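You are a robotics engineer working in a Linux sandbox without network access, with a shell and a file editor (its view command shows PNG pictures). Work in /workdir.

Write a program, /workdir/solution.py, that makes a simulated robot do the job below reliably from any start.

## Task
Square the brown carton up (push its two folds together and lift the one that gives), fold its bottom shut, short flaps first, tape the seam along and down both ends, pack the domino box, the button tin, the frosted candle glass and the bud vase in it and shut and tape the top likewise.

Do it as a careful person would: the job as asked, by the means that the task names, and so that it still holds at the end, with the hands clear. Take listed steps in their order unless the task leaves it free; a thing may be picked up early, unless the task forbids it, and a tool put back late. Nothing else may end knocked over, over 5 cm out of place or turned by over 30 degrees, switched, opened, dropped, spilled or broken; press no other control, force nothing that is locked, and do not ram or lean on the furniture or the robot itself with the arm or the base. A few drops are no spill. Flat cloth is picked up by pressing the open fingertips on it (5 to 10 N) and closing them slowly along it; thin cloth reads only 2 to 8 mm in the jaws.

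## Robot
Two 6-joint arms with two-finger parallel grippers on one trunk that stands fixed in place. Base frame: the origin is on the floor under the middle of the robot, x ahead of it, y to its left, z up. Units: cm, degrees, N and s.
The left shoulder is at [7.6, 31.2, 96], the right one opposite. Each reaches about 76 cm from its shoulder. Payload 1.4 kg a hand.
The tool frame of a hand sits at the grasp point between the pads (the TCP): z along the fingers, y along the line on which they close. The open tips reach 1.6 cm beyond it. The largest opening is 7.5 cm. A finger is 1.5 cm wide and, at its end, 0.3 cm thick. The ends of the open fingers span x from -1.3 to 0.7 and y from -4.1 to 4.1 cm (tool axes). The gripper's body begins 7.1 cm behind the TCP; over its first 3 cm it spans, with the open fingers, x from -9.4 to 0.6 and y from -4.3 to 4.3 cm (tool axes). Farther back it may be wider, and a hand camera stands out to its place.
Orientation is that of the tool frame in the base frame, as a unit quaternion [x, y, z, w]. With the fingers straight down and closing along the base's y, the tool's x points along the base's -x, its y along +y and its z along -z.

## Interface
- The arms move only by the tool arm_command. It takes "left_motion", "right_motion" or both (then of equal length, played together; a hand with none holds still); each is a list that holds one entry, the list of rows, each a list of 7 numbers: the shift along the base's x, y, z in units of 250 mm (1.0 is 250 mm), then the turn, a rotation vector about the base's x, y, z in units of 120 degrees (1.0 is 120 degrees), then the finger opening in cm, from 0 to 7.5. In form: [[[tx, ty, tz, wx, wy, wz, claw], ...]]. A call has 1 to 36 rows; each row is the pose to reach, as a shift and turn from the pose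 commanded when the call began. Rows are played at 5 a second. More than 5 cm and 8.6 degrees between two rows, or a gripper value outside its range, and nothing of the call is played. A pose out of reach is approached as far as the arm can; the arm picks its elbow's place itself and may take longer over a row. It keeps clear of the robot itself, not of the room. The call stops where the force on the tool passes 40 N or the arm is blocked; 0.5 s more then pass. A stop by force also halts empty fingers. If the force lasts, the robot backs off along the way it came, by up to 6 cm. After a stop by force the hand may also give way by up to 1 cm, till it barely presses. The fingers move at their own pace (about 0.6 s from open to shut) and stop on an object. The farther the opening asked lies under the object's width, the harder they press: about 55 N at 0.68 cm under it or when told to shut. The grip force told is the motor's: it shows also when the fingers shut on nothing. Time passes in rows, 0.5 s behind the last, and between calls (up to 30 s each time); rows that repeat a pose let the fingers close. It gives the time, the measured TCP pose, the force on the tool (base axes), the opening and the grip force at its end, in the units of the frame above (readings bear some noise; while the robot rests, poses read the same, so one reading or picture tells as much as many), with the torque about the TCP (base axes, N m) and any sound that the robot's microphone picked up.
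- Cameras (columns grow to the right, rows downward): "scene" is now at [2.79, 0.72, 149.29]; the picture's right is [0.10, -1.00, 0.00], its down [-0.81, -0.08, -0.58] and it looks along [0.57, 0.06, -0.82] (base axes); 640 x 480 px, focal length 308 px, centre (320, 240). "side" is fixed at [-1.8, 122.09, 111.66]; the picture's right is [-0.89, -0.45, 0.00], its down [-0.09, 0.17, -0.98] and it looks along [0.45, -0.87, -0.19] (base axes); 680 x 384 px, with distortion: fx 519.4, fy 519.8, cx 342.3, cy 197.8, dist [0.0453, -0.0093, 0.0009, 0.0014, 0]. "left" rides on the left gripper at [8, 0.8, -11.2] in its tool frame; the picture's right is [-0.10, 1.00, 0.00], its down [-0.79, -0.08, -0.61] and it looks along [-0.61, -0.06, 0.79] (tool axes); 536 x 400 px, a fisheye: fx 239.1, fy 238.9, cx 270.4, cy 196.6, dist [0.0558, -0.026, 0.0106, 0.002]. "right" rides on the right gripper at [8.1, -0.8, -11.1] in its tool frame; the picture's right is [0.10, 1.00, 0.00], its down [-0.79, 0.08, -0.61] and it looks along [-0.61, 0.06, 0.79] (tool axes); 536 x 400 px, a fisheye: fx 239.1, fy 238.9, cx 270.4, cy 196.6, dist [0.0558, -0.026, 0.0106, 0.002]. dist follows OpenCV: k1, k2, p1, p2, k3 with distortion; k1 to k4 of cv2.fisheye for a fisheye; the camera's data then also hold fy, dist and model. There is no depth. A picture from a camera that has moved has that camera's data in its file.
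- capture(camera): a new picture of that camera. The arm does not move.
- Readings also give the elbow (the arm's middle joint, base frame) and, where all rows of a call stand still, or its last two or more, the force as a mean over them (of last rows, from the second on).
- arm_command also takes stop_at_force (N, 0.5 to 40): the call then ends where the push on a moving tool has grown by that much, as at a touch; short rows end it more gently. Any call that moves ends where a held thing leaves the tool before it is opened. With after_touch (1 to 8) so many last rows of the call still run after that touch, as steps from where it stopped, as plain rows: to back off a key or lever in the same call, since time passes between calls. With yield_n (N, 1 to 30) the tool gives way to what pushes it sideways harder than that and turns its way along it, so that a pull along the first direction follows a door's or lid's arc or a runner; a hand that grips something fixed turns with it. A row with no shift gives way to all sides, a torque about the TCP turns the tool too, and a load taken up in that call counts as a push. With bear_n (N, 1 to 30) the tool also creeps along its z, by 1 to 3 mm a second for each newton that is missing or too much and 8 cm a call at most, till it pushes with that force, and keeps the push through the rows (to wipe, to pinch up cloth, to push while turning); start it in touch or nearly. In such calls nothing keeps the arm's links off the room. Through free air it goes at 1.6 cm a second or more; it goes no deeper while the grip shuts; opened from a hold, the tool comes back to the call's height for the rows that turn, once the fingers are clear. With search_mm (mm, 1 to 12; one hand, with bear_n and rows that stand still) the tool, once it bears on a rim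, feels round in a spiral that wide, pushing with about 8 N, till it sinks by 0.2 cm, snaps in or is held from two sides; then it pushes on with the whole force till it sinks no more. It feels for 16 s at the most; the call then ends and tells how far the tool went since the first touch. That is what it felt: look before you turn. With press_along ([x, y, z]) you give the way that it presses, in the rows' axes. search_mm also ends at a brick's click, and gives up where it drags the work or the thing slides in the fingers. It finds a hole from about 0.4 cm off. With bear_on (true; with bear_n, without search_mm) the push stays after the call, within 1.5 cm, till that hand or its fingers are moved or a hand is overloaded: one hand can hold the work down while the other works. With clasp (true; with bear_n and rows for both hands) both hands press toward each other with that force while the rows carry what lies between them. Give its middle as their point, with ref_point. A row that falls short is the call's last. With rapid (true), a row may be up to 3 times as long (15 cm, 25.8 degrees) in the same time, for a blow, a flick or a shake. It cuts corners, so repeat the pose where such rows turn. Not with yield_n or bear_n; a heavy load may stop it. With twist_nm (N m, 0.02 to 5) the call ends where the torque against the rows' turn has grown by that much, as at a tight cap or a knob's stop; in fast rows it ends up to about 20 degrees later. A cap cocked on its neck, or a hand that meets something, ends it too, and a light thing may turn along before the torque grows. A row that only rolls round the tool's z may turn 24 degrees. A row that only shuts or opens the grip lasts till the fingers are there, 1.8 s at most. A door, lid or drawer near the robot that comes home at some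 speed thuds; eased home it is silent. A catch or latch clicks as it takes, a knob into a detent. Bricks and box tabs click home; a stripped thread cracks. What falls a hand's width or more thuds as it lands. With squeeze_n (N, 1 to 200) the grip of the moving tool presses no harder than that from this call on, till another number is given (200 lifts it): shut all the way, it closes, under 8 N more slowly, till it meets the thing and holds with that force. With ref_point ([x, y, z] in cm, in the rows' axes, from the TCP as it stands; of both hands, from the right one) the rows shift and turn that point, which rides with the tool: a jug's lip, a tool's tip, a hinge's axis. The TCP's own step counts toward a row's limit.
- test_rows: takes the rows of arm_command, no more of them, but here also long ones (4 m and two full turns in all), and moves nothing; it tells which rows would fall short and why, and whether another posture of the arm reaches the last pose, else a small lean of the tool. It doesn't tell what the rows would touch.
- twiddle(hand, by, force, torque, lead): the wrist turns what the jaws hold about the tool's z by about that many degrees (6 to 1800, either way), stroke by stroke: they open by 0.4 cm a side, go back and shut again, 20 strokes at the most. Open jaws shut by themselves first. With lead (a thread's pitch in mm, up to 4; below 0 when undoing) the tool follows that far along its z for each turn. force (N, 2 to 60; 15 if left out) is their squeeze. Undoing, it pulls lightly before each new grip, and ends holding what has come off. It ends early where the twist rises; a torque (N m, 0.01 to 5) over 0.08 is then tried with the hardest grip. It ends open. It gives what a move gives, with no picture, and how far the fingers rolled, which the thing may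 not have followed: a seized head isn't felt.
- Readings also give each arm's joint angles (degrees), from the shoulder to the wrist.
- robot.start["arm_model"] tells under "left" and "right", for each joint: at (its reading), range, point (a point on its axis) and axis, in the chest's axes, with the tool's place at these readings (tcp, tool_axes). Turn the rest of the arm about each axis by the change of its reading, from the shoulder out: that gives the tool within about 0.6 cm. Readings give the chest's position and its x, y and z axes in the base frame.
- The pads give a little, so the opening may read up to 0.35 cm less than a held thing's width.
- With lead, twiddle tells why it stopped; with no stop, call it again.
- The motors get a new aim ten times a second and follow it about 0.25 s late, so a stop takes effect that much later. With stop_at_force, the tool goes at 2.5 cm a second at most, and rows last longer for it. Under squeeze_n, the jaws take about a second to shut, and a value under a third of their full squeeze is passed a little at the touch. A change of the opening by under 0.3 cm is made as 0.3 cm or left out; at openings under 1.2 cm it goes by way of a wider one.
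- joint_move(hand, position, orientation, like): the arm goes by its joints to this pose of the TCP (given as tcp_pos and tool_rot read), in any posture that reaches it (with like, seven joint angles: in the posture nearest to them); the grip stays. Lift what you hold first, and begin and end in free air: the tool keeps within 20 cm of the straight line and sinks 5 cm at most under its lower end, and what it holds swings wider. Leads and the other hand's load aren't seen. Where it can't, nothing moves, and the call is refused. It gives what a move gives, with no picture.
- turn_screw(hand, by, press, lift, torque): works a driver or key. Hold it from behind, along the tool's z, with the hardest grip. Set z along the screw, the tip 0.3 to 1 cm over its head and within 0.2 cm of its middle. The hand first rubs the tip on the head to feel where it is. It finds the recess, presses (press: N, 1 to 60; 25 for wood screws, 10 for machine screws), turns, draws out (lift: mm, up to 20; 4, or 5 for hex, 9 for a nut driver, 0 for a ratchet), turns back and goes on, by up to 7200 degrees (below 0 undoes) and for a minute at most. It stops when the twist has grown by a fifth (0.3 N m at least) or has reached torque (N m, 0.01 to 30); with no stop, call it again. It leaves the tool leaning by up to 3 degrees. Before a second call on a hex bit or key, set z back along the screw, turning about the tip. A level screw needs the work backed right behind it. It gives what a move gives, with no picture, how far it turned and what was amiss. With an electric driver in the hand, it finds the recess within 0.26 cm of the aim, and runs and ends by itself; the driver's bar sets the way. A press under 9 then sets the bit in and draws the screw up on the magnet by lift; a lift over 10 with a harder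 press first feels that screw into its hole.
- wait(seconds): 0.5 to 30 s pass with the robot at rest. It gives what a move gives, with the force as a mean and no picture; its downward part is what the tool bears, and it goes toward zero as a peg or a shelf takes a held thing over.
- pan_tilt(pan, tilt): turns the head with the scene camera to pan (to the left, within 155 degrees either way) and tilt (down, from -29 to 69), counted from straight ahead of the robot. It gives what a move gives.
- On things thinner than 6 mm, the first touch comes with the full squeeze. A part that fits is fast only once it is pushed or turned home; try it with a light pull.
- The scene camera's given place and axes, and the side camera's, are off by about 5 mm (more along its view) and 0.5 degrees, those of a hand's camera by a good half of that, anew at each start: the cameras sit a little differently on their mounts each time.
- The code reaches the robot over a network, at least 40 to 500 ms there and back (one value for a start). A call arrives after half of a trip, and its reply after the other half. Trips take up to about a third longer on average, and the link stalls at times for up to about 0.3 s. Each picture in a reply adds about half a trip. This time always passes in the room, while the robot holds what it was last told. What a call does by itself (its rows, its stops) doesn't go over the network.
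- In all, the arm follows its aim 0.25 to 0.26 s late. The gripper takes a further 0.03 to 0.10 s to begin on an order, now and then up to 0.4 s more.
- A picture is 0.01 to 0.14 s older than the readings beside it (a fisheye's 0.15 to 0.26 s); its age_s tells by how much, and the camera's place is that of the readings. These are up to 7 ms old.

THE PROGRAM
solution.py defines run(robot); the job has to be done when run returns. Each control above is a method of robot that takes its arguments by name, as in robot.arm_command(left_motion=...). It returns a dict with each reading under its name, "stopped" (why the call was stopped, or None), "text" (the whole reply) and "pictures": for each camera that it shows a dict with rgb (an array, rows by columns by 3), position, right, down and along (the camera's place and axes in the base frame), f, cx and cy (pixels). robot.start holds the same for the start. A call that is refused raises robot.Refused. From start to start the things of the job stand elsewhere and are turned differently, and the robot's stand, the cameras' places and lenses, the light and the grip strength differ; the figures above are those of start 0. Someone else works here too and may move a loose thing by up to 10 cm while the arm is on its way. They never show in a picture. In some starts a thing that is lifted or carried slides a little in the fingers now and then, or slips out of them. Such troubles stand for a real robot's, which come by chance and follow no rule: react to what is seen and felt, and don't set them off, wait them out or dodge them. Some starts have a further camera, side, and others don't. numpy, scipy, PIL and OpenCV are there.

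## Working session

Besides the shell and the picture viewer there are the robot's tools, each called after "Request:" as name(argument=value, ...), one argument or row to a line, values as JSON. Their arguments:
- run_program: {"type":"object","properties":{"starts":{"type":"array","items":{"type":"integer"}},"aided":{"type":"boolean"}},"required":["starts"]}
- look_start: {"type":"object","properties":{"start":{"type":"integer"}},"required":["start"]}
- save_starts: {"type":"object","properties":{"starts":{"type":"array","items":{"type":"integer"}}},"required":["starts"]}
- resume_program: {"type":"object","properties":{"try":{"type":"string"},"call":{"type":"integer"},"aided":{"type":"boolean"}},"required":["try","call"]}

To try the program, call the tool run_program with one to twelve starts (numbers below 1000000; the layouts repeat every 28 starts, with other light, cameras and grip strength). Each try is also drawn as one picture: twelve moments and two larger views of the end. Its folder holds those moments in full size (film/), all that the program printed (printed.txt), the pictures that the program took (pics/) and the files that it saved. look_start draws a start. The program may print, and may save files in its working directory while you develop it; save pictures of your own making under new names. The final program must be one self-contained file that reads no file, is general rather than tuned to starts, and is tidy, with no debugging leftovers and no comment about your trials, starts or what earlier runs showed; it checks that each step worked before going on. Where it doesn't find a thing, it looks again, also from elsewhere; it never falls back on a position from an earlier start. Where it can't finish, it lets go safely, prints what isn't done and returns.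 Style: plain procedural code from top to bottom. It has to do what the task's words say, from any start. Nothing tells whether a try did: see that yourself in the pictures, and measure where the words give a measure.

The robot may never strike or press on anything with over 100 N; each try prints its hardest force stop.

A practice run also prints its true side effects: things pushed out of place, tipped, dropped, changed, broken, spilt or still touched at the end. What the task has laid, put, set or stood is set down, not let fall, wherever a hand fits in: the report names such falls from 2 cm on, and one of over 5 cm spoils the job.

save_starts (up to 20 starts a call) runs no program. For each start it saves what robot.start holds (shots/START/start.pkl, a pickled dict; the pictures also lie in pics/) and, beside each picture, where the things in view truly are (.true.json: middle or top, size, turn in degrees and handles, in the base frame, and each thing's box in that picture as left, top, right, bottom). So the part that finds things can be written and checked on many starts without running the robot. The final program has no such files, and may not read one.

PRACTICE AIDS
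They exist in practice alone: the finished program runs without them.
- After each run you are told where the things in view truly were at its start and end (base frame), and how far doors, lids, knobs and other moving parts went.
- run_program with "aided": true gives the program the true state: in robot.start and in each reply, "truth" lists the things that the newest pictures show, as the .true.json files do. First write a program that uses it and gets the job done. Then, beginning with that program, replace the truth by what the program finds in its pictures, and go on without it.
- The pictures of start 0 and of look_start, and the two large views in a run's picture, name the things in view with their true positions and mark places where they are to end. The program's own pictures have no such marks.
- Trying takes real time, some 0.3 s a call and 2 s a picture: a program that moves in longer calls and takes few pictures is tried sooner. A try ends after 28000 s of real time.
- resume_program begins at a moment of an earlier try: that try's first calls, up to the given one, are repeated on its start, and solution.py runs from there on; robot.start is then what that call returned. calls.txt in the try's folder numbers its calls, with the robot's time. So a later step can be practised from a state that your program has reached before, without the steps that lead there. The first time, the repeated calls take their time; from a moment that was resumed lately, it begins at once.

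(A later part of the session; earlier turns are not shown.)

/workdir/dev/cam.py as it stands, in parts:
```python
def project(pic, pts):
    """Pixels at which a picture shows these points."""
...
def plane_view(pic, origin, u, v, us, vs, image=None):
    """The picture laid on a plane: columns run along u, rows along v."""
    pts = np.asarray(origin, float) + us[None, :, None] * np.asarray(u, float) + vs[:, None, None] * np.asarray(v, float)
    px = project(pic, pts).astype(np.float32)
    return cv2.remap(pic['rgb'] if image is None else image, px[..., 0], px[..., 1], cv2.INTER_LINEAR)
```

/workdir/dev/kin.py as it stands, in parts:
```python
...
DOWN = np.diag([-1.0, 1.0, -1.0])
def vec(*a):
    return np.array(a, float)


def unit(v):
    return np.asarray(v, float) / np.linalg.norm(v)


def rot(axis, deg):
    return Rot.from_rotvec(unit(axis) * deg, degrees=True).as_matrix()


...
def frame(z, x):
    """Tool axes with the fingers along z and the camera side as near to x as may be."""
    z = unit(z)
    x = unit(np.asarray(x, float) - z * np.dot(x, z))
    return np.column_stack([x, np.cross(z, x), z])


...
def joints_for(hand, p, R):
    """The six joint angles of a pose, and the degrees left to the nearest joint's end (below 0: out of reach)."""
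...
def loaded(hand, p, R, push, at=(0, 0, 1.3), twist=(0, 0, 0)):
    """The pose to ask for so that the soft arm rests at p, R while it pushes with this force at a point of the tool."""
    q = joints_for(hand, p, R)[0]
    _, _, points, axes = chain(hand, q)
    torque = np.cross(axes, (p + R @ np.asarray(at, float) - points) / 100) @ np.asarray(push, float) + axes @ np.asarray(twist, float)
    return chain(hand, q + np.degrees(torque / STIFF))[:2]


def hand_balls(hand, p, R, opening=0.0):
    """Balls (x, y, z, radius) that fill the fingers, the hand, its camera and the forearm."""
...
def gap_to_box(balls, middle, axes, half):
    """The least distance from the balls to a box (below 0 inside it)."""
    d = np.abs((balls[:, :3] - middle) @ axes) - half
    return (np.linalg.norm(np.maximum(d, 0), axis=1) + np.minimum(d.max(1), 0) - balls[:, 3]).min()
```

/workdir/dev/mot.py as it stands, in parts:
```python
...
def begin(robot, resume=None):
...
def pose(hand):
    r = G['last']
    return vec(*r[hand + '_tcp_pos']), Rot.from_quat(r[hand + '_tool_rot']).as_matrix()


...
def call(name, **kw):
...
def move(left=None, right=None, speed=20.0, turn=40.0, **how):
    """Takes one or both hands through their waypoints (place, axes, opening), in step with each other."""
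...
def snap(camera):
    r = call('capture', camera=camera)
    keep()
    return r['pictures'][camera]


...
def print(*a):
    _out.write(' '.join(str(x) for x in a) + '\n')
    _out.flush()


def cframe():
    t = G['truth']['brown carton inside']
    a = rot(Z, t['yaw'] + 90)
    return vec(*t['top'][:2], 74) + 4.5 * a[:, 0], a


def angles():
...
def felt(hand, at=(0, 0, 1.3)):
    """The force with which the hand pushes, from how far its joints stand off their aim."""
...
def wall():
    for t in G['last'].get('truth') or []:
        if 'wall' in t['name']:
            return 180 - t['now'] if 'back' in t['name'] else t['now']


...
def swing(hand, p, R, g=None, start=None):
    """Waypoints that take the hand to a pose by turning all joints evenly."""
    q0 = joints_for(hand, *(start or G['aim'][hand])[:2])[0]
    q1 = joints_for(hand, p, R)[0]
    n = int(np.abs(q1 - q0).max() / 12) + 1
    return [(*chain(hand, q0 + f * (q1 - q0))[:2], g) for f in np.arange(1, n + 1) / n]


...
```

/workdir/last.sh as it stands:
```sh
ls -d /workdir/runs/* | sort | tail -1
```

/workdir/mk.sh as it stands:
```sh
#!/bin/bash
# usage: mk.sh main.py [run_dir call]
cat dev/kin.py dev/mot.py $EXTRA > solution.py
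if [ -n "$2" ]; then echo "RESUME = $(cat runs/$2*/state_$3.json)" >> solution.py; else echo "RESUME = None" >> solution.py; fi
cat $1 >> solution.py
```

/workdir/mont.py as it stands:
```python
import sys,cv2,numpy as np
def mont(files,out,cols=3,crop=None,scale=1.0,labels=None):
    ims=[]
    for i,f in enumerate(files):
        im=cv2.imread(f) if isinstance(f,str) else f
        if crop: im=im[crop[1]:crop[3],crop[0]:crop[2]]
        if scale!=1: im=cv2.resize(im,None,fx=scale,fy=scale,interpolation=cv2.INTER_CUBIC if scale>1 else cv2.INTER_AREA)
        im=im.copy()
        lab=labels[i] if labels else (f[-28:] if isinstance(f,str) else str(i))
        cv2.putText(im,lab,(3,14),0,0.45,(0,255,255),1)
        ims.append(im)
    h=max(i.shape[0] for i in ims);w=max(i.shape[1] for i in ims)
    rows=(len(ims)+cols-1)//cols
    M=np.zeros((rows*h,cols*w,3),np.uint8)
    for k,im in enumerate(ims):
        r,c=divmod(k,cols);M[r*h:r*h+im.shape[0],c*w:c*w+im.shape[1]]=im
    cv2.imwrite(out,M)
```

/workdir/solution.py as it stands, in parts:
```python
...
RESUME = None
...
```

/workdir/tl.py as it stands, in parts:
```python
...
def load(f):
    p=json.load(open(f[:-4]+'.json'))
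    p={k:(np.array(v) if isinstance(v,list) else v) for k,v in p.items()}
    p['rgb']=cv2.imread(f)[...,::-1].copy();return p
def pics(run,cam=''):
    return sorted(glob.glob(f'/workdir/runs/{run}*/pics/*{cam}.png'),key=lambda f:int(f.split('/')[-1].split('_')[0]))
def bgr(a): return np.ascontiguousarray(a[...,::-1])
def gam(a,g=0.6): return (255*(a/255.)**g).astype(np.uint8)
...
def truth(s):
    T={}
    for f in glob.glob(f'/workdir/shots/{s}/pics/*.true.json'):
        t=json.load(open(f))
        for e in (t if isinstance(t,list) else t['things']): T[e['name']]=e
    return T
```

View /workdir/v/a.png

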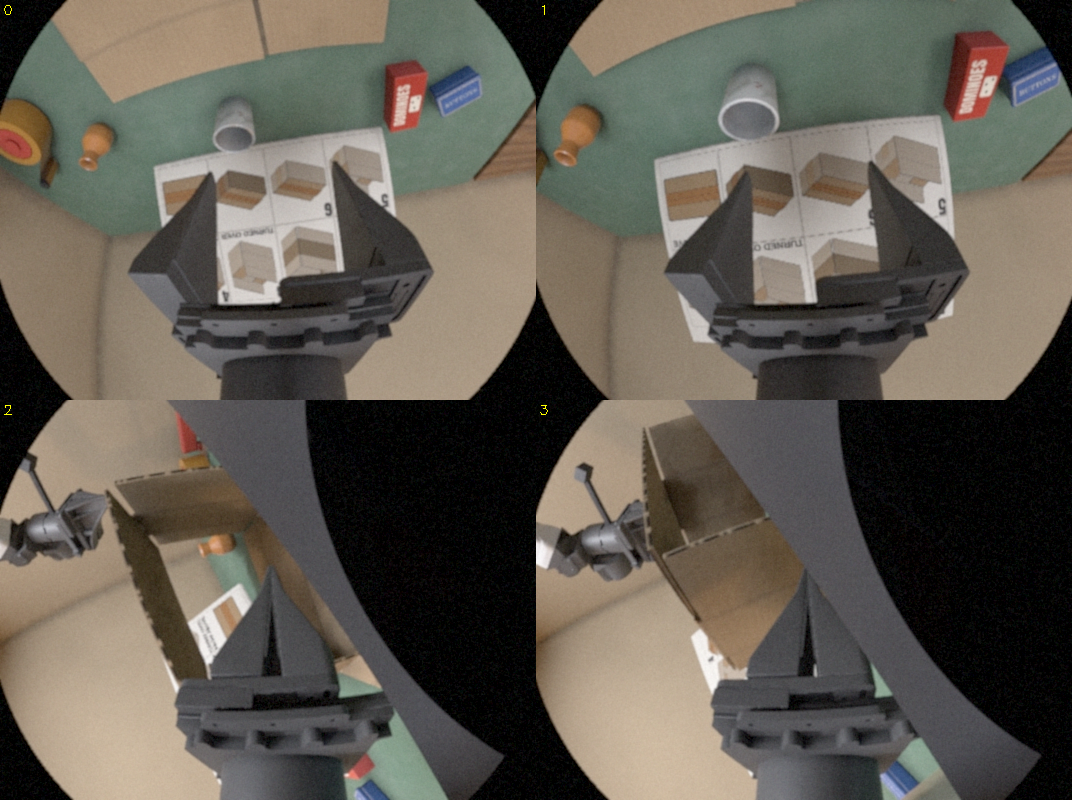

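```bash
cd /workdir; python - <<'E'
from tl import *
T=truth(3);c=T['brown carton'];print(c['centre'],c['yaw'])
A=rot(Z,c['yaw']+90);o=vec(*c['centre'][:2],74.8)
best=[]
for r,s in (('003',3),('005',3),('007',2),('008',2),('009',2),('010',2)):
  c=truth(s)['brown carton'];A=rot(Z,c['yaw']+90);o=vec(*c['centre'][:2],74.8)
  for f in pics(r):
    if 'scene' in f or 'side' in f: continue
    p=load(f)
    for nm,y in (('L',11),('R',-26)):
        t=o+A@vec(0,y,0);d=t-p['position'];px=project(p,t)
        if 60<px[0]<480 and 10<px[1]<200: best.append((round(np.linalg.norm(d),1),nm,f[14:],s))
print(sorted(best)[:14])
ims=[]
for nm in 'LR':
  for d,n,f,s in [b for b in sorted(best) if b[1]==nm][:60:3][:3]:
    c=truth(s)['brown carton'];A=rot(Z,c['yaw']+90);o=vec(*c['centre'][:2],74.8)
    p=load('/workdir/runs/'+f)
    ims.append(bgr(gam(plane_view(p,o+A@vec(0,11 if n=='L' else -26,0),-A[:,1],-A[:,0],np.arange(-7,7,0.04),np.arange(-14,14,0.06)),0.7)))
mont(ims,'v/a.png',3)
E
```

```text
[34.5, 5.5, 74.2] -90.0
[(np.float64(13.8), 'R', '007_start2/pics/021_right.png', 2), (np.float64(14.1), 'L', '007_start2/pics/020_left.png', 2), (np.float64(14.5), 'L', '008_start2/pics/018_left.png', 2), (np.float64(14.5), 'R', '008_start2/pics/019_right.png', 2), (np.float64(18.4), 'L', '009_start2/pics/024_left.png', 2), (np.float64(19.8), 'L', '009_start2/pics/038_left.png', 2), (np.float64(20.5), 'L', '009_start2/pics/053_left.png', 2), (np.float64(22.0), 'L', '009_start2/pics/082_right.png', 2), (np.float64(24.9), 'L', '009_start2/pics/081_left.png', 2), (np.float64(25.8), 'L', '009_start2/pics/067_right.png', 2), (np.float64(26.3), 'L', '009_start2/pics/066_left.png', 2), (np.float64(26.4), 'L', '009_start2/pics/054_right.png', 2), (np.float64(30.6), 'R', '003_start3/pics/010_right.png',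 3), (np.float64(30.6), 'R', '005_start3/pics/024_right.png', 3)]
```

View /workdir/v/a.png

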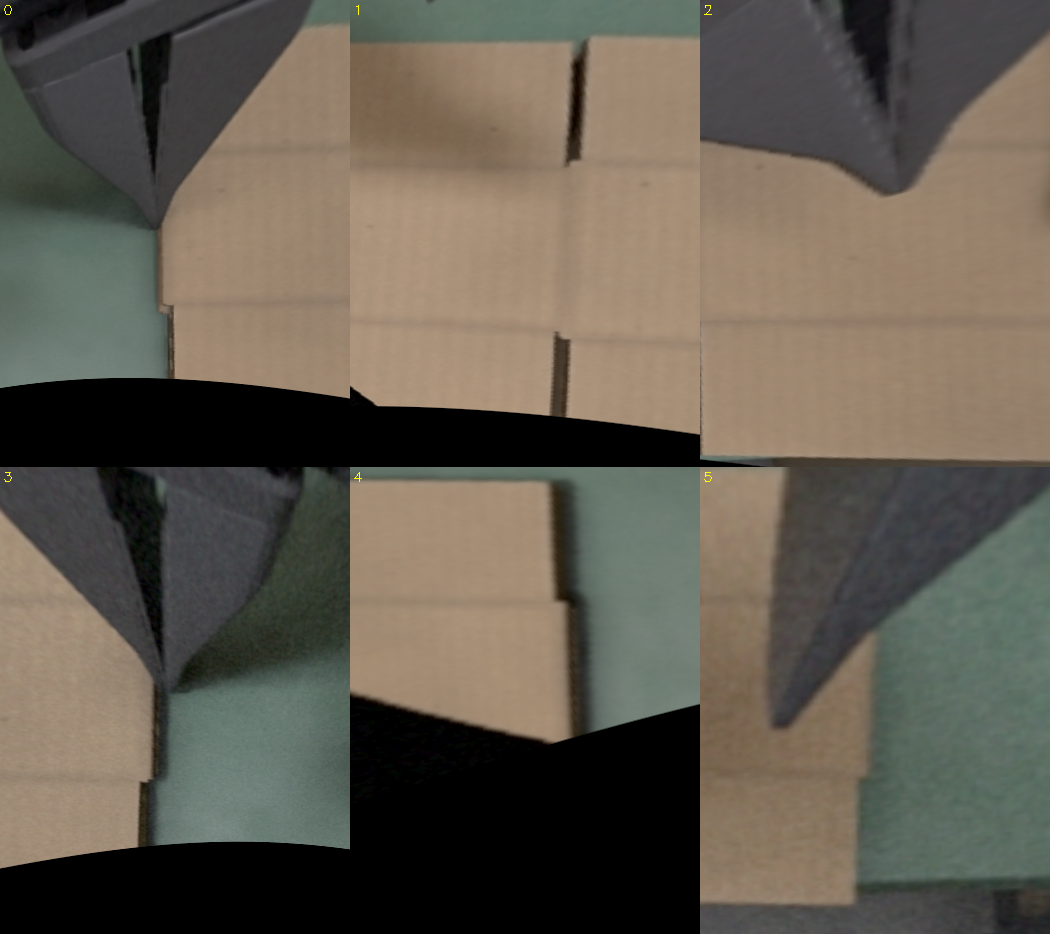

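```bash
cd /workdir
cat > dev/e10.py <<'E'
import os, re
def tipped(R, tip):
    return tip - 1.5 * R[:, 2]

def run(robot):
    begin(robot)
    snap('scene')
    m = re.search(r'start(\d+)', os.getcwd()); print(os.getcwd())
    k = int(m.group(1)) // 28 if m else 0
    g = [1.3, 0.7, 1.9, 1.3][k % 4]
    gl = [0, 0, 0, 0.4][k % 4]
    print('VARIANT', g, gl)
    c, A = cframe()
    W = lambda x, y, z: c + A @ vec(x, y, z)
    RL = A @ rot(X, -28) @ DOWN
    RR = A @ rot(X, 28) @ DOWN
    TL = lambda y, z: tipped(RL, W(0, y, z))
    TR = lambda y, z: tipped(RR, W(0, y - 0.44 * g, z + 0.23 * g))
    move(left=[(TL(12.4, 16), RL, gl), (TL(12.4, 2), RL, gl)], right=[(TR(-27.4, 16), RR, g), (TR(-27.4, 2), RR, g)])
    move(left=(TL(12.4, -1), RL, gl), right=(TR(-27.4, -1), RR, g), speed=3)
    pl, pr = pose('left')[0] - 1.1 * A[:, 1], pose('right')[0] + 1.1 * A[:, 1]
    both = lambda F, dl, dr, lift: dict(left=(*loaded('left', pl, RL, A @ vec(0, -F, -dl)), gl), right=(*loaded('right', pr + lift * Z, RR, A @ vec(0, F, -dr)), g))
    move(**both(14, 4, 4, 0), speed=5); angles()
    move(**both(12, 4, 0, 2.5), speed=5); angles()
    for F in (15, 18, 21, 24, 28, 32):
        r = move(**both(F, 3, 0, 2.5), speed=5); angles()
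        if r['stopped'] or wall() > 4: break
    print('RESULT', g, gl, F, wall())
E
./mk.sh dev/e10.py
```

```text
(no output)
```

Request:
run_program(
  starts=[2,30,58],
  aided=true,
)

```text
start 2: the program ran to its end; ended at 14 s after 10 calls; force stops 0; side effects: sold carton is still touched; sold carton right is still touched; picture: runs/026_start2/film.png
truly, at the start (base frame, cm): brown carton middle [45.9, 0.6, 74.2], turned -94.0 degrees; domino box middle [76.9, 38.0, 75.7], turned -177.0 degrees; brown carton inside top [41.4, 0.9, 81.8], turned -94.0 degrees; button tin middle [66.2, 24.9, 75.7], turned 152.0 degrees; frosted candle glass middle [71.4, -9.8, 77.2], turned 155.0 degrees; bud vase middle [73.3, -26.9, 77.6], turned -66.0 degrees; brown carton back bottom flap middle [35.9, -13.7, 75.1], turned to 0.0 degrees (shut 90.0, open 0.0); brown carton right bottom flap middle [36.0, -17.3, 74.4], turned to -0.0 degrees (shut 90.0, open 0.0); brown carton back wall middle [44.7, -14.4, 75.1], turned to 178.0 degrees (shut 90.0, open 0.0); short shaker middle [42.5, 40.0, 76.7], turned -101.0 degrees; brown carton front bottom flap middle [37.0, 1.2, 74.2], turned to 0.0 degrees (shut 90.0, open 0.0); brown carton left bottom flap middle [37.6, 4.7, 74.8], turned to 0.0 degrees (shut 90.0, open 0.0); brown carton back top flap middle [53.6, -15.0, 75.1], turned to 0.0 degrees (shut 90.0, open 0.0); brown carton left wall middle [46.1, 4.1, 74.8], turned to 2.0 degrees (shut 90.0, open 0.0); tall shaker middle [46.5, 26.0, 78.7], turned -81.0 degrees; brown carton front top flap middle [54.7, -0.1, 74.2], turned to 0.0 degrees (shut 90.0, open 0.0)
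truly, at the end (base frame, cm): brown carton middle [45.5, 0.1, 74.2], turned -95.0 degrees; domino box middle [76.9, 38.0, 75.7], turned -177.0 degrees; brown carton inside top [41.0, 0.4, 81.9], turned -95.0 degrees; button tin middle [66.2, 24.9, 75.7], turned 152.0 degrees; frosted candle glass middle [71.4, -9.8, 77.2], turned 155.0 degrees; bud vase middle [73.3, -26.9, 77.6], turned -66.0 degrees; brown carton right wall middle [43.9, -18.3, 75.0], turned to 6.9 degrees (shut 90.0, open 0.0); brown carton left wall middle [45.8, 3.6, 75.6], turned to 6.9 degrees (shut 90.0, open 0.0); brown carton right top flap middle [52.4, -19.0, 75.0], turned to -0.0 degrees (shut 90.0, open 0.0); brown carton back wall middle [44.2, -14.8, 76.4], turned to 173.1 degrees (shut 90.0, open 0.0); brown carton left top flap middle [54.3, 2.9, 75.6], turned to 0.0 degrees (shut 90.0, open 0.0); brown carton left bottom flap middle [37.3, 4.4, 75.6], turned to -0.0 degrees (shut 90.0, open 0.0); brown carton right bottom flap middle [35.4, -17.6, 75.0], turned to -0.0 degrees (shut 90.0, open 0.0); brown carton back top flap middle [53.1, -15.5, 76.4], turned to 0.0 degrees (shut 90.0, open 0.0); tall shaker middle [46.5, 26.0, 78.7], turned -81.0 degrees; brown carton back bottom flap middle [35.4, -14.0, 76.4], turned to -0.0 degrees (shut 90.0, open 0.0)
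truly, parts that move: brown carton back bottom flap turns from 90 (shut) to 0 (open) degrees: 0 at the start, 0 to 0 on the way, -0 at the end; brown carton right bottom flap turns from 90 (shut) to 0 (open) degrees: -0 at the start, -0 to -0 on the way, -0 at the end; brown carton back wall turns from 90 (shut) to 0 (open) degrees: 178 at the start, 173.1 to 178 on the way, 173.1 at the end; brown carton front bottom flap turns from 90 (shut) to 0 (open) degrees: 0 at the start, 0 to 0 on the way, 0 at the end; brown carton left bottom flap turns from 90 (shut) to 0 (open) degrees: 0 at the start, 0 to 0 on the way, -0 at the end; brown carton back top flap turns from 90 (shut) to 0 (open) degrees: 0 at the start, 0 to 0 on the way, 0 at the end; brown carton left wall turns from 90 (shut) to 0 (open) degrees: 2 at the start, 2 to 6.9 on the way, 6.9 at the end; brown carton front top flap turns from 90 (shut) to 0 (open) degrees: 0 at the start, 0 to 0.2 on the way, 0.2 at the end

start 30: the program ran to its end; ended at 10 s after 6 calls; force stops 0; side effects: sold carton is still touched; sold carton right is still touched; sold carton back is still touched; sold carton left is still touched; picture: runs/026_start30/film.png
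truly, at the start (base frame, cm): brown carton middle [45.9, 0.6, 74.2], turned -94.0 degrees; domino box middle [76.9, 38.0, 75.7], turned -177.0 degrees; brown carton inside top [41.4, 0.9, 81.8], turned -94.0 degrees; button tin middle [66.2, 24.9, 75.7], turned 152.0 degrees; frosted candle glass middle [71.4, -9.8, 77.2], turned 155.0 degrees; bud vase middle [73.3, -26.9, 77.6], turned -66.0 degrees; brown carton back bottom flap middle [35.9, -13.7, 75.1], turned to 0.0 degrees (shut 90.0, open 0.0); brown carton front bottom flap middle [37.0, 1.2, 74.2], turned to 0.0 degrees (shut 90.0, open 0.0); brown carton left bottom flap middle [37.6, 4.7, 74.8], turned to 0.0 degrees (shut 90.0, open 0.0); short shaker middle [42.5, 40.0, 76.7], turned -101.0 degrees; brown carton back wall middle [44.7, -14.4, 75.1], turned to 178.0 degrees (shut 90.0, open 0.0); brown carton left wall middle [46.1, 4.1, 74.8], turned to 2.0 degrees (shut 90.0, open 0.0); tall shaker middle [46.5, 26.0, 78.7], turned -81.0 degrees; brown carton back top flap middle [53.6, -15.0, 75.1], turned to 0.0 degrees (shut 90.0, open 0.0); brown carton front top flap middle [54.7, -0.1, 74.2], turned to 0.0 degrees (shut 90.0, open 0.0); brown carton left top flap middle [54.6, 3.4, 74.8], turned to 0.0 degrees (shut 90.0, open 0.0)
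truly, at the end (base frame, cm): brown carton middle [45.8, 0.4, 74.2], turned -95.0 degrees; domino box middle [76.9, 38.0, 75.7], turned -177.0 degrees; brown carton inside top [41.3, 0.7, 81.8], turned -95.0 degrees; button tin middle [66.2, 24.9, 75.7], turned 152.0 degrees; frosted candle glass middle [71.4, -9.8, 77.2], turned 155.0 degrees; bud vase middle [73.3, -26.9, 77.6], turned -66.0 degrees; brown carton left wall middle [46.1, 3.9, 75.4], turned to 6.2 degrees (shut 90.0, open 0.0); brown carton right wall middle [44.2, -18.1, 75.0], turned to 6.2 degrees (shut 90.0, open 0.0); brown carton left bottom flap middle [37.6, 4.6, 75.4], turned to 0.0 degrees (shut 90.0, open 0.0); brown carton left top flap middle [54.5, 3.2, 75.4], turned to 0.0 degrees (shut 90.0, open 0.0); brown carton right top flap middle [52.7, -18.7, 75.0], turned to -0.0 degrees (shut 90.0, open 0.0); brown carton back wall middle [44.5, -14.5, 76.2], turned to 173.8 degrees (shut 90.0, open 0.0); brown carton right bottom flap middle [35.8, -17.3, 75.0], turned to -0.0 degrees (shut 90.0, open 0.0); tall shaker middle [46.5, 26.0, 78.7], turned -81.0 degrees; brown carton back top flap middle [53.4, -15.2, 76.2], turned to 0.0 degrees (shut 90.0, open 0.0); brown carton front bottom flap middle [36.9, 1.1, 74.2], turned to 0.0 degrees (shut 90.0, open 0.0)
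truly, parts that move: brown carton back bottom flap turns from 90 (shut) to 0 (open) degrees: 0 at the start, 0 to 0 on the way, 0 at the end; brown carton front bottom flap turns from 90 (shut) to 0 (open) degrees: 0 at the start, 0 to 0 on the way, 0 at the end; brown carton left bottom flap turns from 90 (shut) to 0 (open) degrees: 0 at the start, 0 to 0 on the way, 0 at the end; brown carton back wall turns from 90 (shut) to 0 (open) degrees: 178 at the start, 173.8 to 178 on the way, 173.8 at the end; brown carton left wall turns from 90 (shut) to 0 (open) degrees: 2 at the start, 2 to 6.2 on the way, 6.2 at the end; brown carton back top flap turns from 90 (shut) to 0 (open) degrees: 0 at the start, 0 to 0 on the way, 0 at the end; brown carton front top flap turns from 90 (shut) to 0 (open) degrees: 0 at the start, 0 to 0 on the way, 0 at the end; brown carton left top flap turns from 90 (shut) to 0 (open) degrees: 0 at the start, 0 to 0 on the way, 0 at the end

start 58: the program ran to its end; ended at 14 s after 10 calls; force stops 0; side effects: sold carton is still touched; sold carton right is still touched; sold carton left is still touched; picture: runs/026_start58/film.png
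truly, at the start (base frame, cm): brown carton middle [45.9, 0.6, 74.2], turned -94.0 degrees; domino box middle [76.9, 38.0, 75.7], turned -177.0 degrees; brown carton inside top [41.4, 0.9, 81.8], turned -94.0 degrees; button tin middle [66.2, 24.9, 75.7], turned 152.0 degrees; frosted candle glass middle [71.4, -9.8, 77.2], turned 155.0 degrees; bud vase middle [73.3, -26.9, 77.6], turned -66.0 degrees; short shaker middle [42.5, 40.0, 76.7], turned -101.0 degrees; tall shaker middle [46.5, 26.0, 78.7], turned -81.0 degrees; red tape gun middle [54.9, -40.8, 76.9], turned 6.0 degrees; brown carton right bottom flap middle [36.0, -17.3, 74.4], turned to -0.0 degrees (shut 90.0, open 0.0); brown carton back bottom flap middle [35.9, -13.7, 75.1], turned to 0.0 degrees (shut 90.0, open 0.0); brown carton back wall middle [44.7, -14.4, 75.1], turned to 178.0 degrees (shut 90.0, open 0.0)
truly, at the end (base frame, cm): brown carton middle [45.4, -0.4, 74.2], turned -95.0 degrees; domino box middle [76.9, 38.0, 75.7], turned -177.0 degrees; brown carton inside top [40.9, 0.1, 81.8], turned -95.0 degrees; button tin middle [66.2, 24.9, 75.7], turned 152.0 degrees; frosted candle glass middle [71.4, -9.8, 77.2], turned 155.0 degrees; bud vase middle [73.3, -26.9, 77.6], turned -66.0 degrees; brown carton right wall middle [43.7, -18.8, 75.0], turned to 6.6 degrees (shut 90.0, open 0.0); brown carton left wall middle [45.7, 3.2, 75.4], turned to 6.6 degrees (shut 90.0, open 0.0); brown carton back wall middle [44.0, -15.2, 76.3], turned to 173.4 degrees (shut 90.0, open 0.0); brown carton right top flap middle [52.1, -19.5, 75.0], turned to -0.0 degrees (shut 90.0, open 0.0); brown carton left top flap middle [54.1, 2.4, 75.4], turned to -0.0 degrees (shut 90.0, open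 0.0); brown carton right bottom flap middle [35.2, -18.0, 75.0], turned to -0.0 degrees (shut 90.0, open 0.0); brown carton left bottom flap middle [37.2, 4.0, 75.4], turned to -0.0 degrees (shut 90.0, open 0.0); brown carton back top flap middle [52.9, -16.0, 76.3], turned to -0.0 degrees (shut 90.0, open 0.0); brown carton back bottom flap middle [35.2, -14.4, 76.3], turned to -0.0 degrees (shut 90.0, open 0.0); brown carton front top flap middle [54.2, -1.2, 74.2], turned to -0.0 degrees (shut 90.0, open 0.0)
truly, parts that move: brown carton right bottom flap turns from 90 (shut) to 0 (open) degrees: -0 at the start, -0 to -0 on the way, -0 at the end; brown carton back bottom flap turns from 90 (shut) to 0 (open) degrees: 0 at the start, 0 to 0 on the way, -0 at the end; brown carton back wall turns from 90 (shut) to 0 (open) degrees: 178 at the start, 173.4 to 178 on the way, 173.4 at the end; brown carton left wall turns from 90 (shut) to 0 (open) degrees: 2 at the start, 2 to 6.6 on the way, 6.6 at the end; brown carton left top flap turns from 90 (shut) to 0 (open) degrees: 0 at the start, 0 to 0 on the way, -0 at the end; brown carton left bottom flap turns from 90 (shut) to 0 (open) degrees: 0 at the start, 0 to 0 on the way, -0 at the end; brown carton front top flap turns from 90 (shut) to 0 (open) degrees: 0 at the start, 0 to 0 on the way, -0 at the end; brown carton front bottom flap turns from 90 (shut) to 0 (open) degrees: 0 at the start, 0 to 0 on the way, 0 at the end
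```

```bash
cd /workdir; for s in 2 30 58; do grep -E "VARIANT|RESULT|/" runs/026_start$s/log.txt | grep -v "^#"; grep -E "wall" runs/026_start$s/log.txt | awk '{printf "%s ", $2}'; echo; done; grep "^#" runs/026_start2/log.txt | cut -c1-170 | head -5
```

```text
/workdir/runs/026_start2
VARIANT 1.3 0
RESULT 1.3 0 28 6.9
2.0 2.0 2.0 2.0 2.0 2.0 6.9 
/workdir/runs/026_start30
VARIANT 0.7 0
RESULT 0.7 0 15 6.1
2.0 2.9 6.1 
/workdir/runs/026_start58
VARIANT 1.9 0
RESULT 1.9 0 28 6.6
2.0 2.0 2.0 2.0 2.0 2.0 6.6 
#2  t=3.8 | L p[46.4 14.  77.9] e[-0.4  0.4  0.6] r[ 1.  0. -0.] F[-0.  1.  1.] g0.00/38 | R p[ 43.7 -28.2  78.6] e[-0.2 -0.1  0.9] r[-1.  1. -1.] F[-0. -1.  1.] g1.35/0 
#3  t=5.4 | L p[47.2 13.9 75.6] e[0.3 0.2 1.3] r[ 0. -1. -0.] F[-0.  0.  4.] g0.00/38 | R p[ 44.5 -28.2  75.7] e[ 0.6 -0.2  1. ] r[-1. -1. -1.] F[-1. -0.  3.] g1.35/0  
#4  t=7.6 | L p[46.6 11.5 75.9] e[ 0.9  4.4 -0.8] r[ 7. -2.  2.] F[-4. 10.  2.] g0.00/38 | R p[ 44.4 -25.6  76.1] e[ 0.7 -3.9 -0.5] r[-8. -3. -1.] F[ -3. -10.   3.] g1.44
#5  t=9.0 | L p[46.5 11.6 75.7] e[ 0.7  3.6 -0.5] r[ 6. -1.  2.] F[-5. 10.  2.] g0.00/37 | R p[ 43.7 -25.6  77.2] e[-0.4 -3.5 -2.7] r[-8. -0. -0.] F[-1. -9. -2.] g1.44/4 
#6  t=10.2 | L p[46.5 11.5 75.8] e[ 0.9  4.9 -1.5] r[ 9. -2.  2.] F[-6. 12.  1.] g0.00/38 | R p[ 43.7 -25.5  77.4] e[-0.2 -4.6 -3.1] r[-10.  -0.  -0.] F[ -1. -11.  -3.] g
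```

```bash
cd /workdir
cat > dev/st1.py <<'E'
def tipped(R, tip):
    return tip - 1.5 * R[:, 2]


def panels(c, B, up=(0, 0, 0, 0), low=(0, 0, 0, 0)):
    """Boxes of the walls and flaps of a square carton; flaps in the order +x, -x, +y, -y."""
    out = {}
    for k, (n, far, half, hinge) in enumerate(((X, 11.17, 7.5, 4.7), (-X, 11.17, 7.5, 4.7), (Y, 7.67, 11, 5.1), (-Y, 7.67, 11, 5.1))):
        along = np.cross(Z, n)
        out['wall%d' % k] = (c + B @ n * far, B @ np.column_stack([n, along, Z]), vec(0.18, half, hinge))
        for name, s, angles in (('up', 1, up), ('low', -1, low)):
            if angles[k] is None:
                continue
            a = np.radians(angles[k])
            d = s * np.cos(a) * Z - np.sin(a) * n
            out[name + str(k)] = (c + B @ (n * far + s * hinge * Z + 3.75 * d), B @ np.column_stack([np.cross(along, d), along, d]), vec(0.18, half - 0.35, 3.75))
    return out


def clear(hand, p, R, g, boxes, skip=()):
    b = hand_balls(hand, p, R, g)
    gaps = {n: gap_to_box(b, *box) for n, box in boxes.items() if n not in skip}
    gaps['table'] = (b[:, 2] - b[:, 3]).min() - 74
    gaps['body'] = (np.maximum(b[:, 0] - 16.5, b[:, 2] - 91.5) - b[:, 3]).min() + 1
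    gaps['room'] = joints_for(hand, p, R)[1] / 5
    n = min(gaps, key=gaps.get)
    return round(gaps[n], 1), n


def square():
    c, A = cframe()
    W = lambda x, y, z: c + A @ vec(x, y, z)
    g = 0.7
    RL = A @ rot(X, -28) @ DOWN
    RR = A @ rot(X, 28) @ DOWN
    TL = lambda y, z: tipped(RL, W(0, y, z))
    TR = lambda y, z: tipped(RR, W(0, y - 0.44 * g, z + 0.23 * g))
    move(left=[(TL(12.4, 16), RL, 0), (TL(12.4, 2), RL, 0)], right=[(TR(-27.4, 16), RR, g), (TR(-27.4, 2), RR, g)])
    move(left=(TL(12.4, -1), RL, 0), right=(TR(-27.4, -1), RR, g), speed=3)
    pl, pr = pose('left')[0] - 1.4 * A[:, 1], pose('right')[0] + 1.4 * A[:, 1]
    steps = ((14, 4, 4, 0), (14, 4, 0, 2.5), (24, 3, 0, 2.5))
    move(left=[(*loaded('left', pl, RL, A @ vec(0, -F, -dl)), 0) for F, dl, dr, lift in steps],
         right=[(*loaded('right', pr + lift * Z, RR, A @ vec(0, F, -dr)), g) for F, dl, dr, lift in steps], speed=5)
    angles()
    arc = lambda a: W(0, -11 - 15 * np.cos(np.radians(a)), 15 * np.sin(np.radians(a)))
    off = pr - arc(2)
    for pairs in (((20, 16), (30, 10), (42, 7)), ((55, 6), (70, 5), (80, 5))):
        move(left=[(*loaded('left', pl, RL, -F * A[:, 1] - 3 * Z), 0) for a, F in pairs], right=[(*loaded('right', arc(a) + off, RR, F * unit(W(0, 11, 0) - arc(a))), g) for a, F in pairs], speed=8)
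        angles()
        print('span', np.linalg.norm(pose('left')[0] - pose('right')[0]).round(1), np.linalg.norm(pl - pr).round(1))
    move(right=[(*loaded('right', arc(86) + off, RR, A @ vec(0, 3, -8)), g)], speed=8); angles()
    move(left=(pl + A @ vec(0, 2, 1), RL, 0), speed=4)
    move(right=[(*loaded('right', arc(90) + off, RR, A @ vec(0, 3, -10)), g)], left=(pl + A @ vec(0, 3, 19), RL, 0), speed=12); angles()


def lying():
    c, A = cframe()
    return c + 7.85 * Z, np.column_stack([A[:, 1], -Z, -A[:, 0]])
E
cat > dev/e11.py <<'E'
def run(robot):
    begin(robot)
    snap('scene')
    square()
    c, A = cframe()
    W = lambda x, y, z: c + A @ vec(x, y, z)
    RL = A @ rot(X, -35) @ DOWN
    move(left=(tipped(RL, W(0, 2, 18)), RL, 0))
    move(left=(*loaded('left', tipped(RL, W(0, 2, 15.7)), RL, -10 * Z), 0), speed=4); angles()
    pr, RR = pose('right')
    move(right=[(pr + vec(0, -1, 0.5), RR, 0.7), (pr + vec(0, -8, 2), RR, 0)], speed=6); angles()
    snap('scene'); angles()
E
EXTRA=dev/st1.py ./mk.sh dev/e11.py
cat > dev/q1.py <<'E'
from tl import *
src=open('/workdir/dev/st1.py').read();exec(src)
c=vec(45.6,0.3,81.85);A=rot(Z,-5);B=np.column_stack([A[:,1],-Z,-A[:,0]])
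for a in (-15,30,60,90,120,150,165):
    r=np.radians(a);d=np.cos(r)*Z+np.sin(r)*X;n=np.sin(r)*Z-np.cos(r)*X
    tip=c+B@(vec(-11.17,0,4.7)+5*d+0.4*n)
    boxes=panels(c,B,up=(0,a+8,0,0));res=[]
    for yaw in range(-40,91,10):
      for el in (0,10,20,30):
        for roll in range(0,360,30):
            z=rot(Z,yaw-5)@rot(Y,el)@X;R=rot(z,roll)@frame(z,Z)
            res.append((*clear('right',tipped(R,tip),R,0,boxes),yaw,el,roll))
    print(a,[(float(e[0]),)+e[1:] for e in sorted(res)[::-1][:5]])
E
PYTHONPATH=. python dev/q1.py
```

```text
Traceback (most recent call last):
  File "/workdir/dev/q1.py", line 1, in <module>
    from tl import *
  File "/workdir/tl.py", line 1, in <module>
    import json,glob,cv2,numpy as np,pickle
ModuleNotFoundError: No module named 'cv2'
```

Request:
run_program(
  starts=[2],
  aided=true,
)

```text
start 2: the program ran to its end; ended at 26 s after 13 calls; force stops 0; side effects: sold carton back is still touched; picture: runs/027_start2/film.png
truly, at the start (base frame, cm): brown carton middle [45.9, 0.6, 74.2], turned -94.0 degrees; domino box middle [76.9, 38.0, 75.7], turned -177.0 degrees; brown carton inside top [41.4, 0.9, 81.8], turned -94.0 degrees; button tin middle [66.2, 24.9, 75.7], turned 152.0 degrees; frosted candle glass middle [71.4, -9.8, 77.2], turned 155.0 degrees; bud vase middle [73.3, -26.9, 77.6], turned -66.0 degrees; brown carton back bottom flap middle [35.9, -13.7, 75.1], turned to 0.0 degrees (shut 90.0, open 0.0); brown carton right bottom flap middle [36.0, -17.3, 74.4], turned to -0.0 degrees (shut 90.0, open 0.0); brown carton back wall middle [44.7, -14.4, 75.1], turned to 178.0 degrees (shut 90.0, open 0.0); short shaker middle [42.5, 40.0, 76.7], turned -101.0 degrees; brown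 carton front bottom flap middle [37.0, 1.2, 74.2], turned to 0.0 degrees (shut 90.0, open 0.0); brown carton left bottom flap middle [37.6, 4.7, 74.8], turned to 0.0 degrees (shut 90.0, open 0.0); brown carton back top flap middle [53.6, -15.0, 75.1], turned to 0.0 degrees (shut 90.0, open 0.0); brown carton left wall middle [46.1, 4.1, 74.8], turned to 2.0 degrees (shut 90.0, open 0.0); tall shaker middle [46.5, 26.0, 78.7], turned -81.0 degrees; brown carton front top flap middle [54.7, -0.1, 74.2], turned to 0.0 degrees (shut 90.0, open 0.0)
truly, at the end (base frame, cm): brown carton middle [45.9, 0.6, 74.2], turned -94.0 degrees; domino box middle [76.9, 38.0, 75.7], turned -177.0 degrees; brown carton inside top [41.4, 0.9, 81.8], turned -94.0 degrees; button tin middle [66.2, 24.9, 75.7], turned 152.0 degrees; frosted candle glass middle [71.4, -9.8, 77.2], turned 155.0 degrees; bud vase middle [73.3, -26.9, 77.6], turned -66.0 degrees; brown carton back wall middle [45.9, 0.1, 89.5], turned to 92.1 degrees (shut 90.0, open 0.0); brown carton back bottom flap middle [37.0, 0.7, 89.5], turned to 0.0 degrees (shut 90.0, open 0.0); brown carton back top flap middle [54.7, -0.6, 89.5], turned to 0.0 degrees (shut 90.0, open 0.0); brown carton left wall middle [46.7, 11.5, 81.9], turned to 87.9 degrees (shut 90.0, open 0.0); brown carton right wall middle [45.1, -10.8, 81.9], turned to 87.9 degrees (shut 90.0, open 0.0); brown carton right top flap middle [53.5, -11.4, 81.8], turned to -0.0 degrees (shut 90.0, open 0.0); brown carton left bottom flap middle [38.2, 12.1, 81.9], turned to 0.0 degrees (shut 90.0, open 0.0); brown carton left top flap middle [55.2, 10.9, 81.9], turned to 0.0 degrees (shut 90.0, open 0.0); brown carton right bottom flap middle [36.6,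 -10.2, 81.8], turned to -0.0 degrees (shut 90.0, open 0.0); brown carton front bottom flap middle [37.0, 1.2, 74.2], turned to 0.0 degrees (shut 90.0, open 0.0)
truly, parts that move: brown carton back bottom flap turns from 90 (shut) to 0 (open) degrees: 0 at the start, 0 to 0 on the way, 0 at the end; brown carton right bottom flap turns from 90 (shut) to 0 (open) degrees: -0 at the start, -0 to -0 on the way, -0 at the end; brown carton back wall turns from 90 (shut) to 0 (open) degrees: 178 at the start, 89.7 to 178 on the way, 92.1 at the end; brown carton front bottom flap turns from 90 (shut) to 0 (open) degrees: 0 at the start, 0 to 0 on the way, 0 at the end; brown carton left bottom flap turns from 90 (shut) to 0 (open) degrees: 0 at the start, 0 to 0 on the way, 0 at the end; brown carton back top flap turns from 90 (shut) to 0 (open) degrees: 0 at the start, 0 to 0 on the way, 0 at the end; brown carton left wall turns from 90 (shut) to 0 (open) degrees: 2 at the start, 2 to 90.3 on the way, 87.9 at the end; brown carton front top flap turns from 90 (shut) to 0 (open) degrees: 0 at the start, 0 to 0.1 on the way, 0.1 at the end
```

```bash
cd /workdir; cat > py <<'E'
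#!/bin/bash
cd /workdir; PYTHONPATH=$PYTHONPATH:/workdir exec python "$@"
E
chmod +x py; cat > lg <<'E'
#!/bin/bash
# lg [n]: compact tail of the last log
tail -n ${1:-40} $(bash /workdir/last.sh)/log.txt | sed -e 's/ \+/ /g' -e 's/\[ /[/g' -e 's/\. / /g' -e 's/\.\]/]/g' -e 's/ \]/]/g' | cut -c1-${2:-200}
E
chmod +x lg; ./lg 22; ./py dev/q1.py
```

```text
#2 t=3.9 | L p[46.4 14 78] e[-0.4 0.4 0.7] r[1 0 -0] F[0 1 0] g0.00/38 | R p[43.7 -27.9 78.4] e[-0.2 -0.1 0.9] r[-1 1 -0] F[-0 -1 1] g0.63/0 
#3 t=5.5 | L p[47.2 13.8 75.6] e[0.4 0.2 1.3] r[1 -2 -0] F[-0 0 4] g0.00/38 | R p[44.5 -28 75.5] e[0.6 -0.2 1] r[-1 -1 -0] F[-0 -0 3] g0.63/0 
#4 t=9.7 | L p[46.6 11.7 75.8] e[2.1 9.1 -3.4] r[17 -3 5] F[-4 23 2] g0.00/38 | R p[44.4 -25.4 77.8] e[0.9 -8.5 -4.4] r[-19 -3 -1] F[-1 -21 -1] g0.48/0 
 wall 8.4 bot FBLR 0 0 0 -0 top 0 0 0 - C [45.8, 0.7, 74.2] -94.0 0 I [41.4, 1.1, 81.9] -94.0
#5 t=11.7 | L p[46.8 12.2 75.7] e[0.4 2.5 -0] r[3 -1 1] F[-5 8 3] g0.00/37 | R p[44.7 -23.4 84] e[0 -3.2 -1.4] r[-5 -1 -1] F[-1 -9 2] g0.57/0 
 wall 34.7 bot FBLR -0 0 0 -0 top 0 0 0 - C [45.9, 0.7, 74.2] -94.0 0 I [41.4, 1.0, 81.9] -94.0
span 36.6 39.1
#6 t=13.7 | L p[46.9 12.3 75.7] e[0.3 1.7 0.3] r[2 -0 1] F[-6 6 2] g0.00/37 | R p[45.4 -13.9 90.3] e[0 -1.1 0.7] r[-0 -1 -0] F[-2 -3 4] g0.63/0 
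 wall 80.6 bot FBLR -0 0 0 -0 top 0 0 0 - C [45.9, 0.6, 74.3] -94.0 1 I [41.4, 0.8, 82.0] -94.0
span 30.1 39.1
#7 t=14.8 | R p[45.5 -12.7 90.3] e[0.4 -0.1 2.8] r[3 -2 -0] F[-6 -3 5] g0.66/1 
 wall 85.6 bot FBLR -0 0 0 -0 top 0 0 0 - C [45.9, 0.6, 74.3] -94.0 1 I [41.4, 0.8, 82.0] -94.0
#8 t=16.6 | L p[46.7 14.2 75.8] e[-0.6 -0.2 -0.8] r[-0 2 0] F[-1 -0 -1] g0.00/37 
#9 t=18.8 | L p[47.8 15.2 93.4] e[0.4 -0.2 -1.3] r[-0 1 0] F[1 -1 -2] g0.00/38 | R p[45.6 -11.4 90.4] e[0.5 0.6 3.5] r[5 -3 -0] F[-4 -3 9] g0.66/2 
 wall 90.1 bot FBLR 0 0 0 -0 top 0 0 0 - C [45.9, 0.6, 74.2] -94.0 0 I [41.4, 0.9, 81.8] -94.0
#10 t=20.2 | L p[46.1 3.9 93.1] e[0 0.5 -0.1] r[1 -0 -1] F[4 -1 1] g0.00/38 
#11 t=22.8 | L p[45.6 3.9 91.1] e[0 -1.4 4.5] r[-7 -1 -0] F[-0 2 13] g0.00/38 
 wall 90.2 bot FBLR 0 0 0 -0 top 0 0 0 - C [45.9, 0.6, 74.2] -94.0 0 I [41.4, 0.9, 81.8] -94.0
#12 t=25.4 | R p[45.3 -19.2 91.2] e[-0.3 0.1 -1.2] r[-0 2 -1] F[-0 0 -3] g0.00/40 
 wall 87.9 bot FBLR 0 0 0 -0 top 0 0 0 - C [45.9, 0.6, 74.2] -94.0 0 I [41.4, 0.9, 81.8] -94.0
 wall 87.9 bot FBLR 0 0 0 -0 top 0 0 0 - C [45.9, 0.6, 74.2] -94.0 0 I [41.4, 0.9, 81.8] -94.0
-15 [(0.9, 'up1', 90, 10, 240), (0.8, 'up1', 90, 20, 270), (0.8, 'up1', 90, 20, 240), (0.8, 'up1', 90, 10, 300), (0.8, 'up1', 90, 10, 270)]
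30 [(0.8, 'up1', 80, 20, 330), (0.8, 'up1', 70, 30, 120), (0.8, 'up1', 50, 30, 270), (0.7, 'up1', 90, 30, 330), (0.7, 'up1', 90, 20, 330)]
60 [(0.7, 'up3', -20, 30, 30), (0.7, 'up1', 0, 30, 60), (0.6, 'up3', 40, 20, 240), (0.6, 'up3', -10, 20, 240), (0.6, 'up1', 50, 30, 300)]
90 [(0.8, 'up1', -10, 10, 90), (0.8, 'up1', -20, 20, 30), (0.8, 'up1', -20, 10, 60), (0.7, 'up1', -20, 20, 0), (0.7, 'up1', -20, 10, 90)]
120 [(0.7, 'up1', -10, 10, 90), (0.7, 'up1', -10, 10, 60), (0.6, 'up1', 0, 10, 90), (0.6, 'up1', 0, 10, 60), (0.6, 'up1', -10, 20, 30)]
150 [(0.4, 'up1', 10, 10, 90), (0.4, 'up1', 0, 10, 90), (0.4, 'up1', 0, 10, 60), (0.3, 'up1', 10, 20, 60), (0.1, 'up3', 0, 20, 60)]
165 [(0.3, 'up1', 0, 10, 90), (0.3, 'up1', 0, 10, 60), (0.1, 'up1', 10, 10, 90), (-0.0, 'up3', 10, 20, 90), (-0.3, 'up3', 0, 20, 90)]
```

```bash
cd /workdir; cat > dev/e12.py <<'E'
def run(robot):
    begin(robot, RESUME)
    snap('scene')
    c, B = lying()
    A = cframe()[1]
    def at(a, yaw=0, r=5.0):
        t = np.radians(a); d = np.cos(t) * Z + np.sin(t) * X; n = np.sin(t) * Z - np.cos(t) * X
        z = A @ rot(Z, yaw) @ rot(Y, 12) @ X; R = rot(z, 85) @ frame(z, Z)
        return tipped(R, c + B @ (vec(-11.17, 0, 4.7) + r * d + 0.7 * n)), R, 0
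    boxes = panels(c, B)
    p, R, _ = at(-30, 50)
    way = swing('right', p + vec(-2, -4, 6), R, 0) + [(p, R, 0)]
    print([clear('right', w[0], w[1], 0, boxes) for w in way])
    move(right=way); angles()
    move(right=[at(0, 50), at(30, 40), at(60, 20)], speed=6); angles()
    back = lambda: at(0, 15, 6.5)
    for top, hold in ((90, 0), (90, 10), (120, 0), (150, 0), (168, 0), (168, 8)):
        move(right=[at(a) for a in np.arange(60, top + 1, 6)], speed=8); angles(); print(felt('right').round(1))
        if hold: call('wait', seconds=hold)
        move(right=[at(a) for a in np.arange(top, 29, -15)] + [at(20, 15)], speed=8); angles()
        call('wait', seconds=3); angles()
    snap('right'); snap('scene')
E
EXTRA=dev/st1.py ./mk.sh dev/e12.py 027 13
```

```text
(no output)
```

Request:
resume_program(
  try="027_start2",
  call=13,
  aided=true,
)

```text
start 2: the program crashed; ended at 26 s after 2 calls; force stops 0; side effects: sold carton back is still touched; picture: runs/028_start2/film.png
truly, at the start (base frame, cm): brown carton middle [45.9, 0.6, 74.2], turned -94.0 degrees; domino box middle [76.9, 38.0, 75.7], turned -177.0 degrees; brown carton inside top [41.4, 0.9, 81.8], turned -94.0 degrees; button tin middle [66.2, 24.9, 75.7], turned 152.0 degrees; frosted candle glass middle [71.4, -9.8, 77.2], turned 155.0 degrees; bud vase middle [73.3, -26.9, 77.6], turned -66.0 degrees; brown carton back bottom flap middle [35.9, -13.7, 75.1], turned to 0.0 degrees (shut 90.0, open 0.0); brown carton right bottom flap middle [36.0, -17.3, 74.4], turned to -0.0 degrees (shut 90.0, open 0.0); brown carton back wall middle [44.7, -14.4, 75.1], turned to 178.0 degrees (shut 90.0, open 0.0); short shaker middle [42.5, 40.0, 76.7], turned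 -101.0 degrees; brown carton front bottom flap middle [37.0, 1.2, 74.2], turned to 0.0 degrees (shut 90.0, open 0.0); brown carton left bottom flap middle [37.6, 4.7, 74.8], turned to 0.0 degrees (shut 90.0, open 0.0); brown carton back top flap middle [53.6, -15.0, 75.1], turned to 0.0 degrees (shut 90.0, open 0.0); brown carton left wall middle [46.1, 4.1, 74.8], turned to 2.0 degrees (shut 90.0, open 0.0); tall shaker middle [46.5, 26.0, 78.7], turned -81.0 degrees; brown carton front top flap middle [54.7, -0.1, 74.2], turned to 0.0 degrees (shut 90.0, open 0.0)
truly, at the end (base frame, cm): brown carton middle [45.9, 0.6, 74.2], turned -94.0 degrees; domino box middle [76.9, 38.0, 75.7], turned -177.0 degrees; brown carton inside top [41.4, 0.9, 81.8], turned -94.0 degrees; button tin middle [66.2, 24.9, 75.7], turned 152.0 degrees; frosted candle glass middle [71.4, -9.8, 77.2], turned 155.0 degrees; bud vase middle [73.3, -26.9, 77.6], turned -66.0 degrees; brown carton back wall middle [45.9, 0.1, 89.5], turned to 92.1 degrees (shut 90.0, open 0.0); brown carton back bottom flap middle [37.0, 0.7, 89.5], turned to 0.0 degrees (shut 90.0, open 0.0); brown carton back top flap middle [54.7, -0.6, 89.5], turned to 0.0 degrees (shut 90.0, open 0.0); brown carton left wall middle [46.7, 11.5, 81.9], turned to 87.9 degrees (shut 90.0, open 0.0); brown carton right wall middle [45.1, -10.8, 81.9], turned to 87.9 degrees (shut 90.0, open 0.0); brown carton right top flap middle [53.5, -11.4, 81.8], turned to -0.0 degrees (shut 90.0, open 0.0); brown carton left bottom flap middle [38.2, 12.1, 81.9], turned to 0.0 degrees (shut 90.0, open 0.0); brown carton left top flap middle [55.2, 10.9, 81.9], turned to 0.0 degrees (shut 90.0, open 0.0); brown carton right bottom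 flap middle [36.6, -10.2, 81.8], turned to -0.0 degrees (shut 90.0, open 0.0); brown carton front bottom flap middle [37.0, 1.2, 74.2], turned to 0.0 degrees (shut 90.0, open 0.0)
truly, parts that move: brown carton back bottom flap turns from 90 (shut) to 0 (open) degrees: 0 at the start, 0 to 0 on the way, 0 at the end; brown carton right bottom flap turns from 90 (shut) to 0 (open) degrees: -0 at the start, -0 to -0 on the way, -0 at the end; brown carton back wall turns from 90 (shut) to 0 (open) degrees: 178 at the start, 89.7 to 178 on the way, 92.1 at the end; brown carton front bottom flap turns from 90 (shut) to 0 (open) degrees: 0 at the start, 0 to 0 on the way, 0 at the end; brown carton left bottom flap turns from 90 (shut) to 0 (open) degrees: 0 at the start, 0 to 0 on the way, 0 at the end; brown carton back top flap turns from 90 (shut) to 0 (open) degrees: 0 at the start, 0 to 0 on the way, 0 at the end; brown carton left wall turns from 90 (shut) to 0 (open) degrees: 2 at the start, 2 to 90.3 on the way, 87.9 at the end; brown carton front top flap turns from 90 (shut) to 0 (open) degrees: 0 at the start, 0 to 0.1 on the way, 0.1 at the end
Traceback (most recent call last):
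  File "solution.py", line 380, in run
    move(right=way); angles()
    ~~~~^^^^^^^^^^^
  File "solution.py", line 191, in move
    r = call('arm_command', **rows, **how)
  File "solution.py", line 136, in call
    r = getattr(G['robot'], name)(**kw)
Refused: row 35 steps farther than a row can; nothing moved
```

```bash
cd /workdir; ./lg 60 | grep -v "^#" | cut -c1-100
```

```text
[(np.float64(6.8), 'room'), (np.float64(6.9), 'wall1'), (np.float64(5.7), 'table'), (np.float64(2.6)
OUT OF REACH right 0 [11 52 157 -88 59 -77]
```

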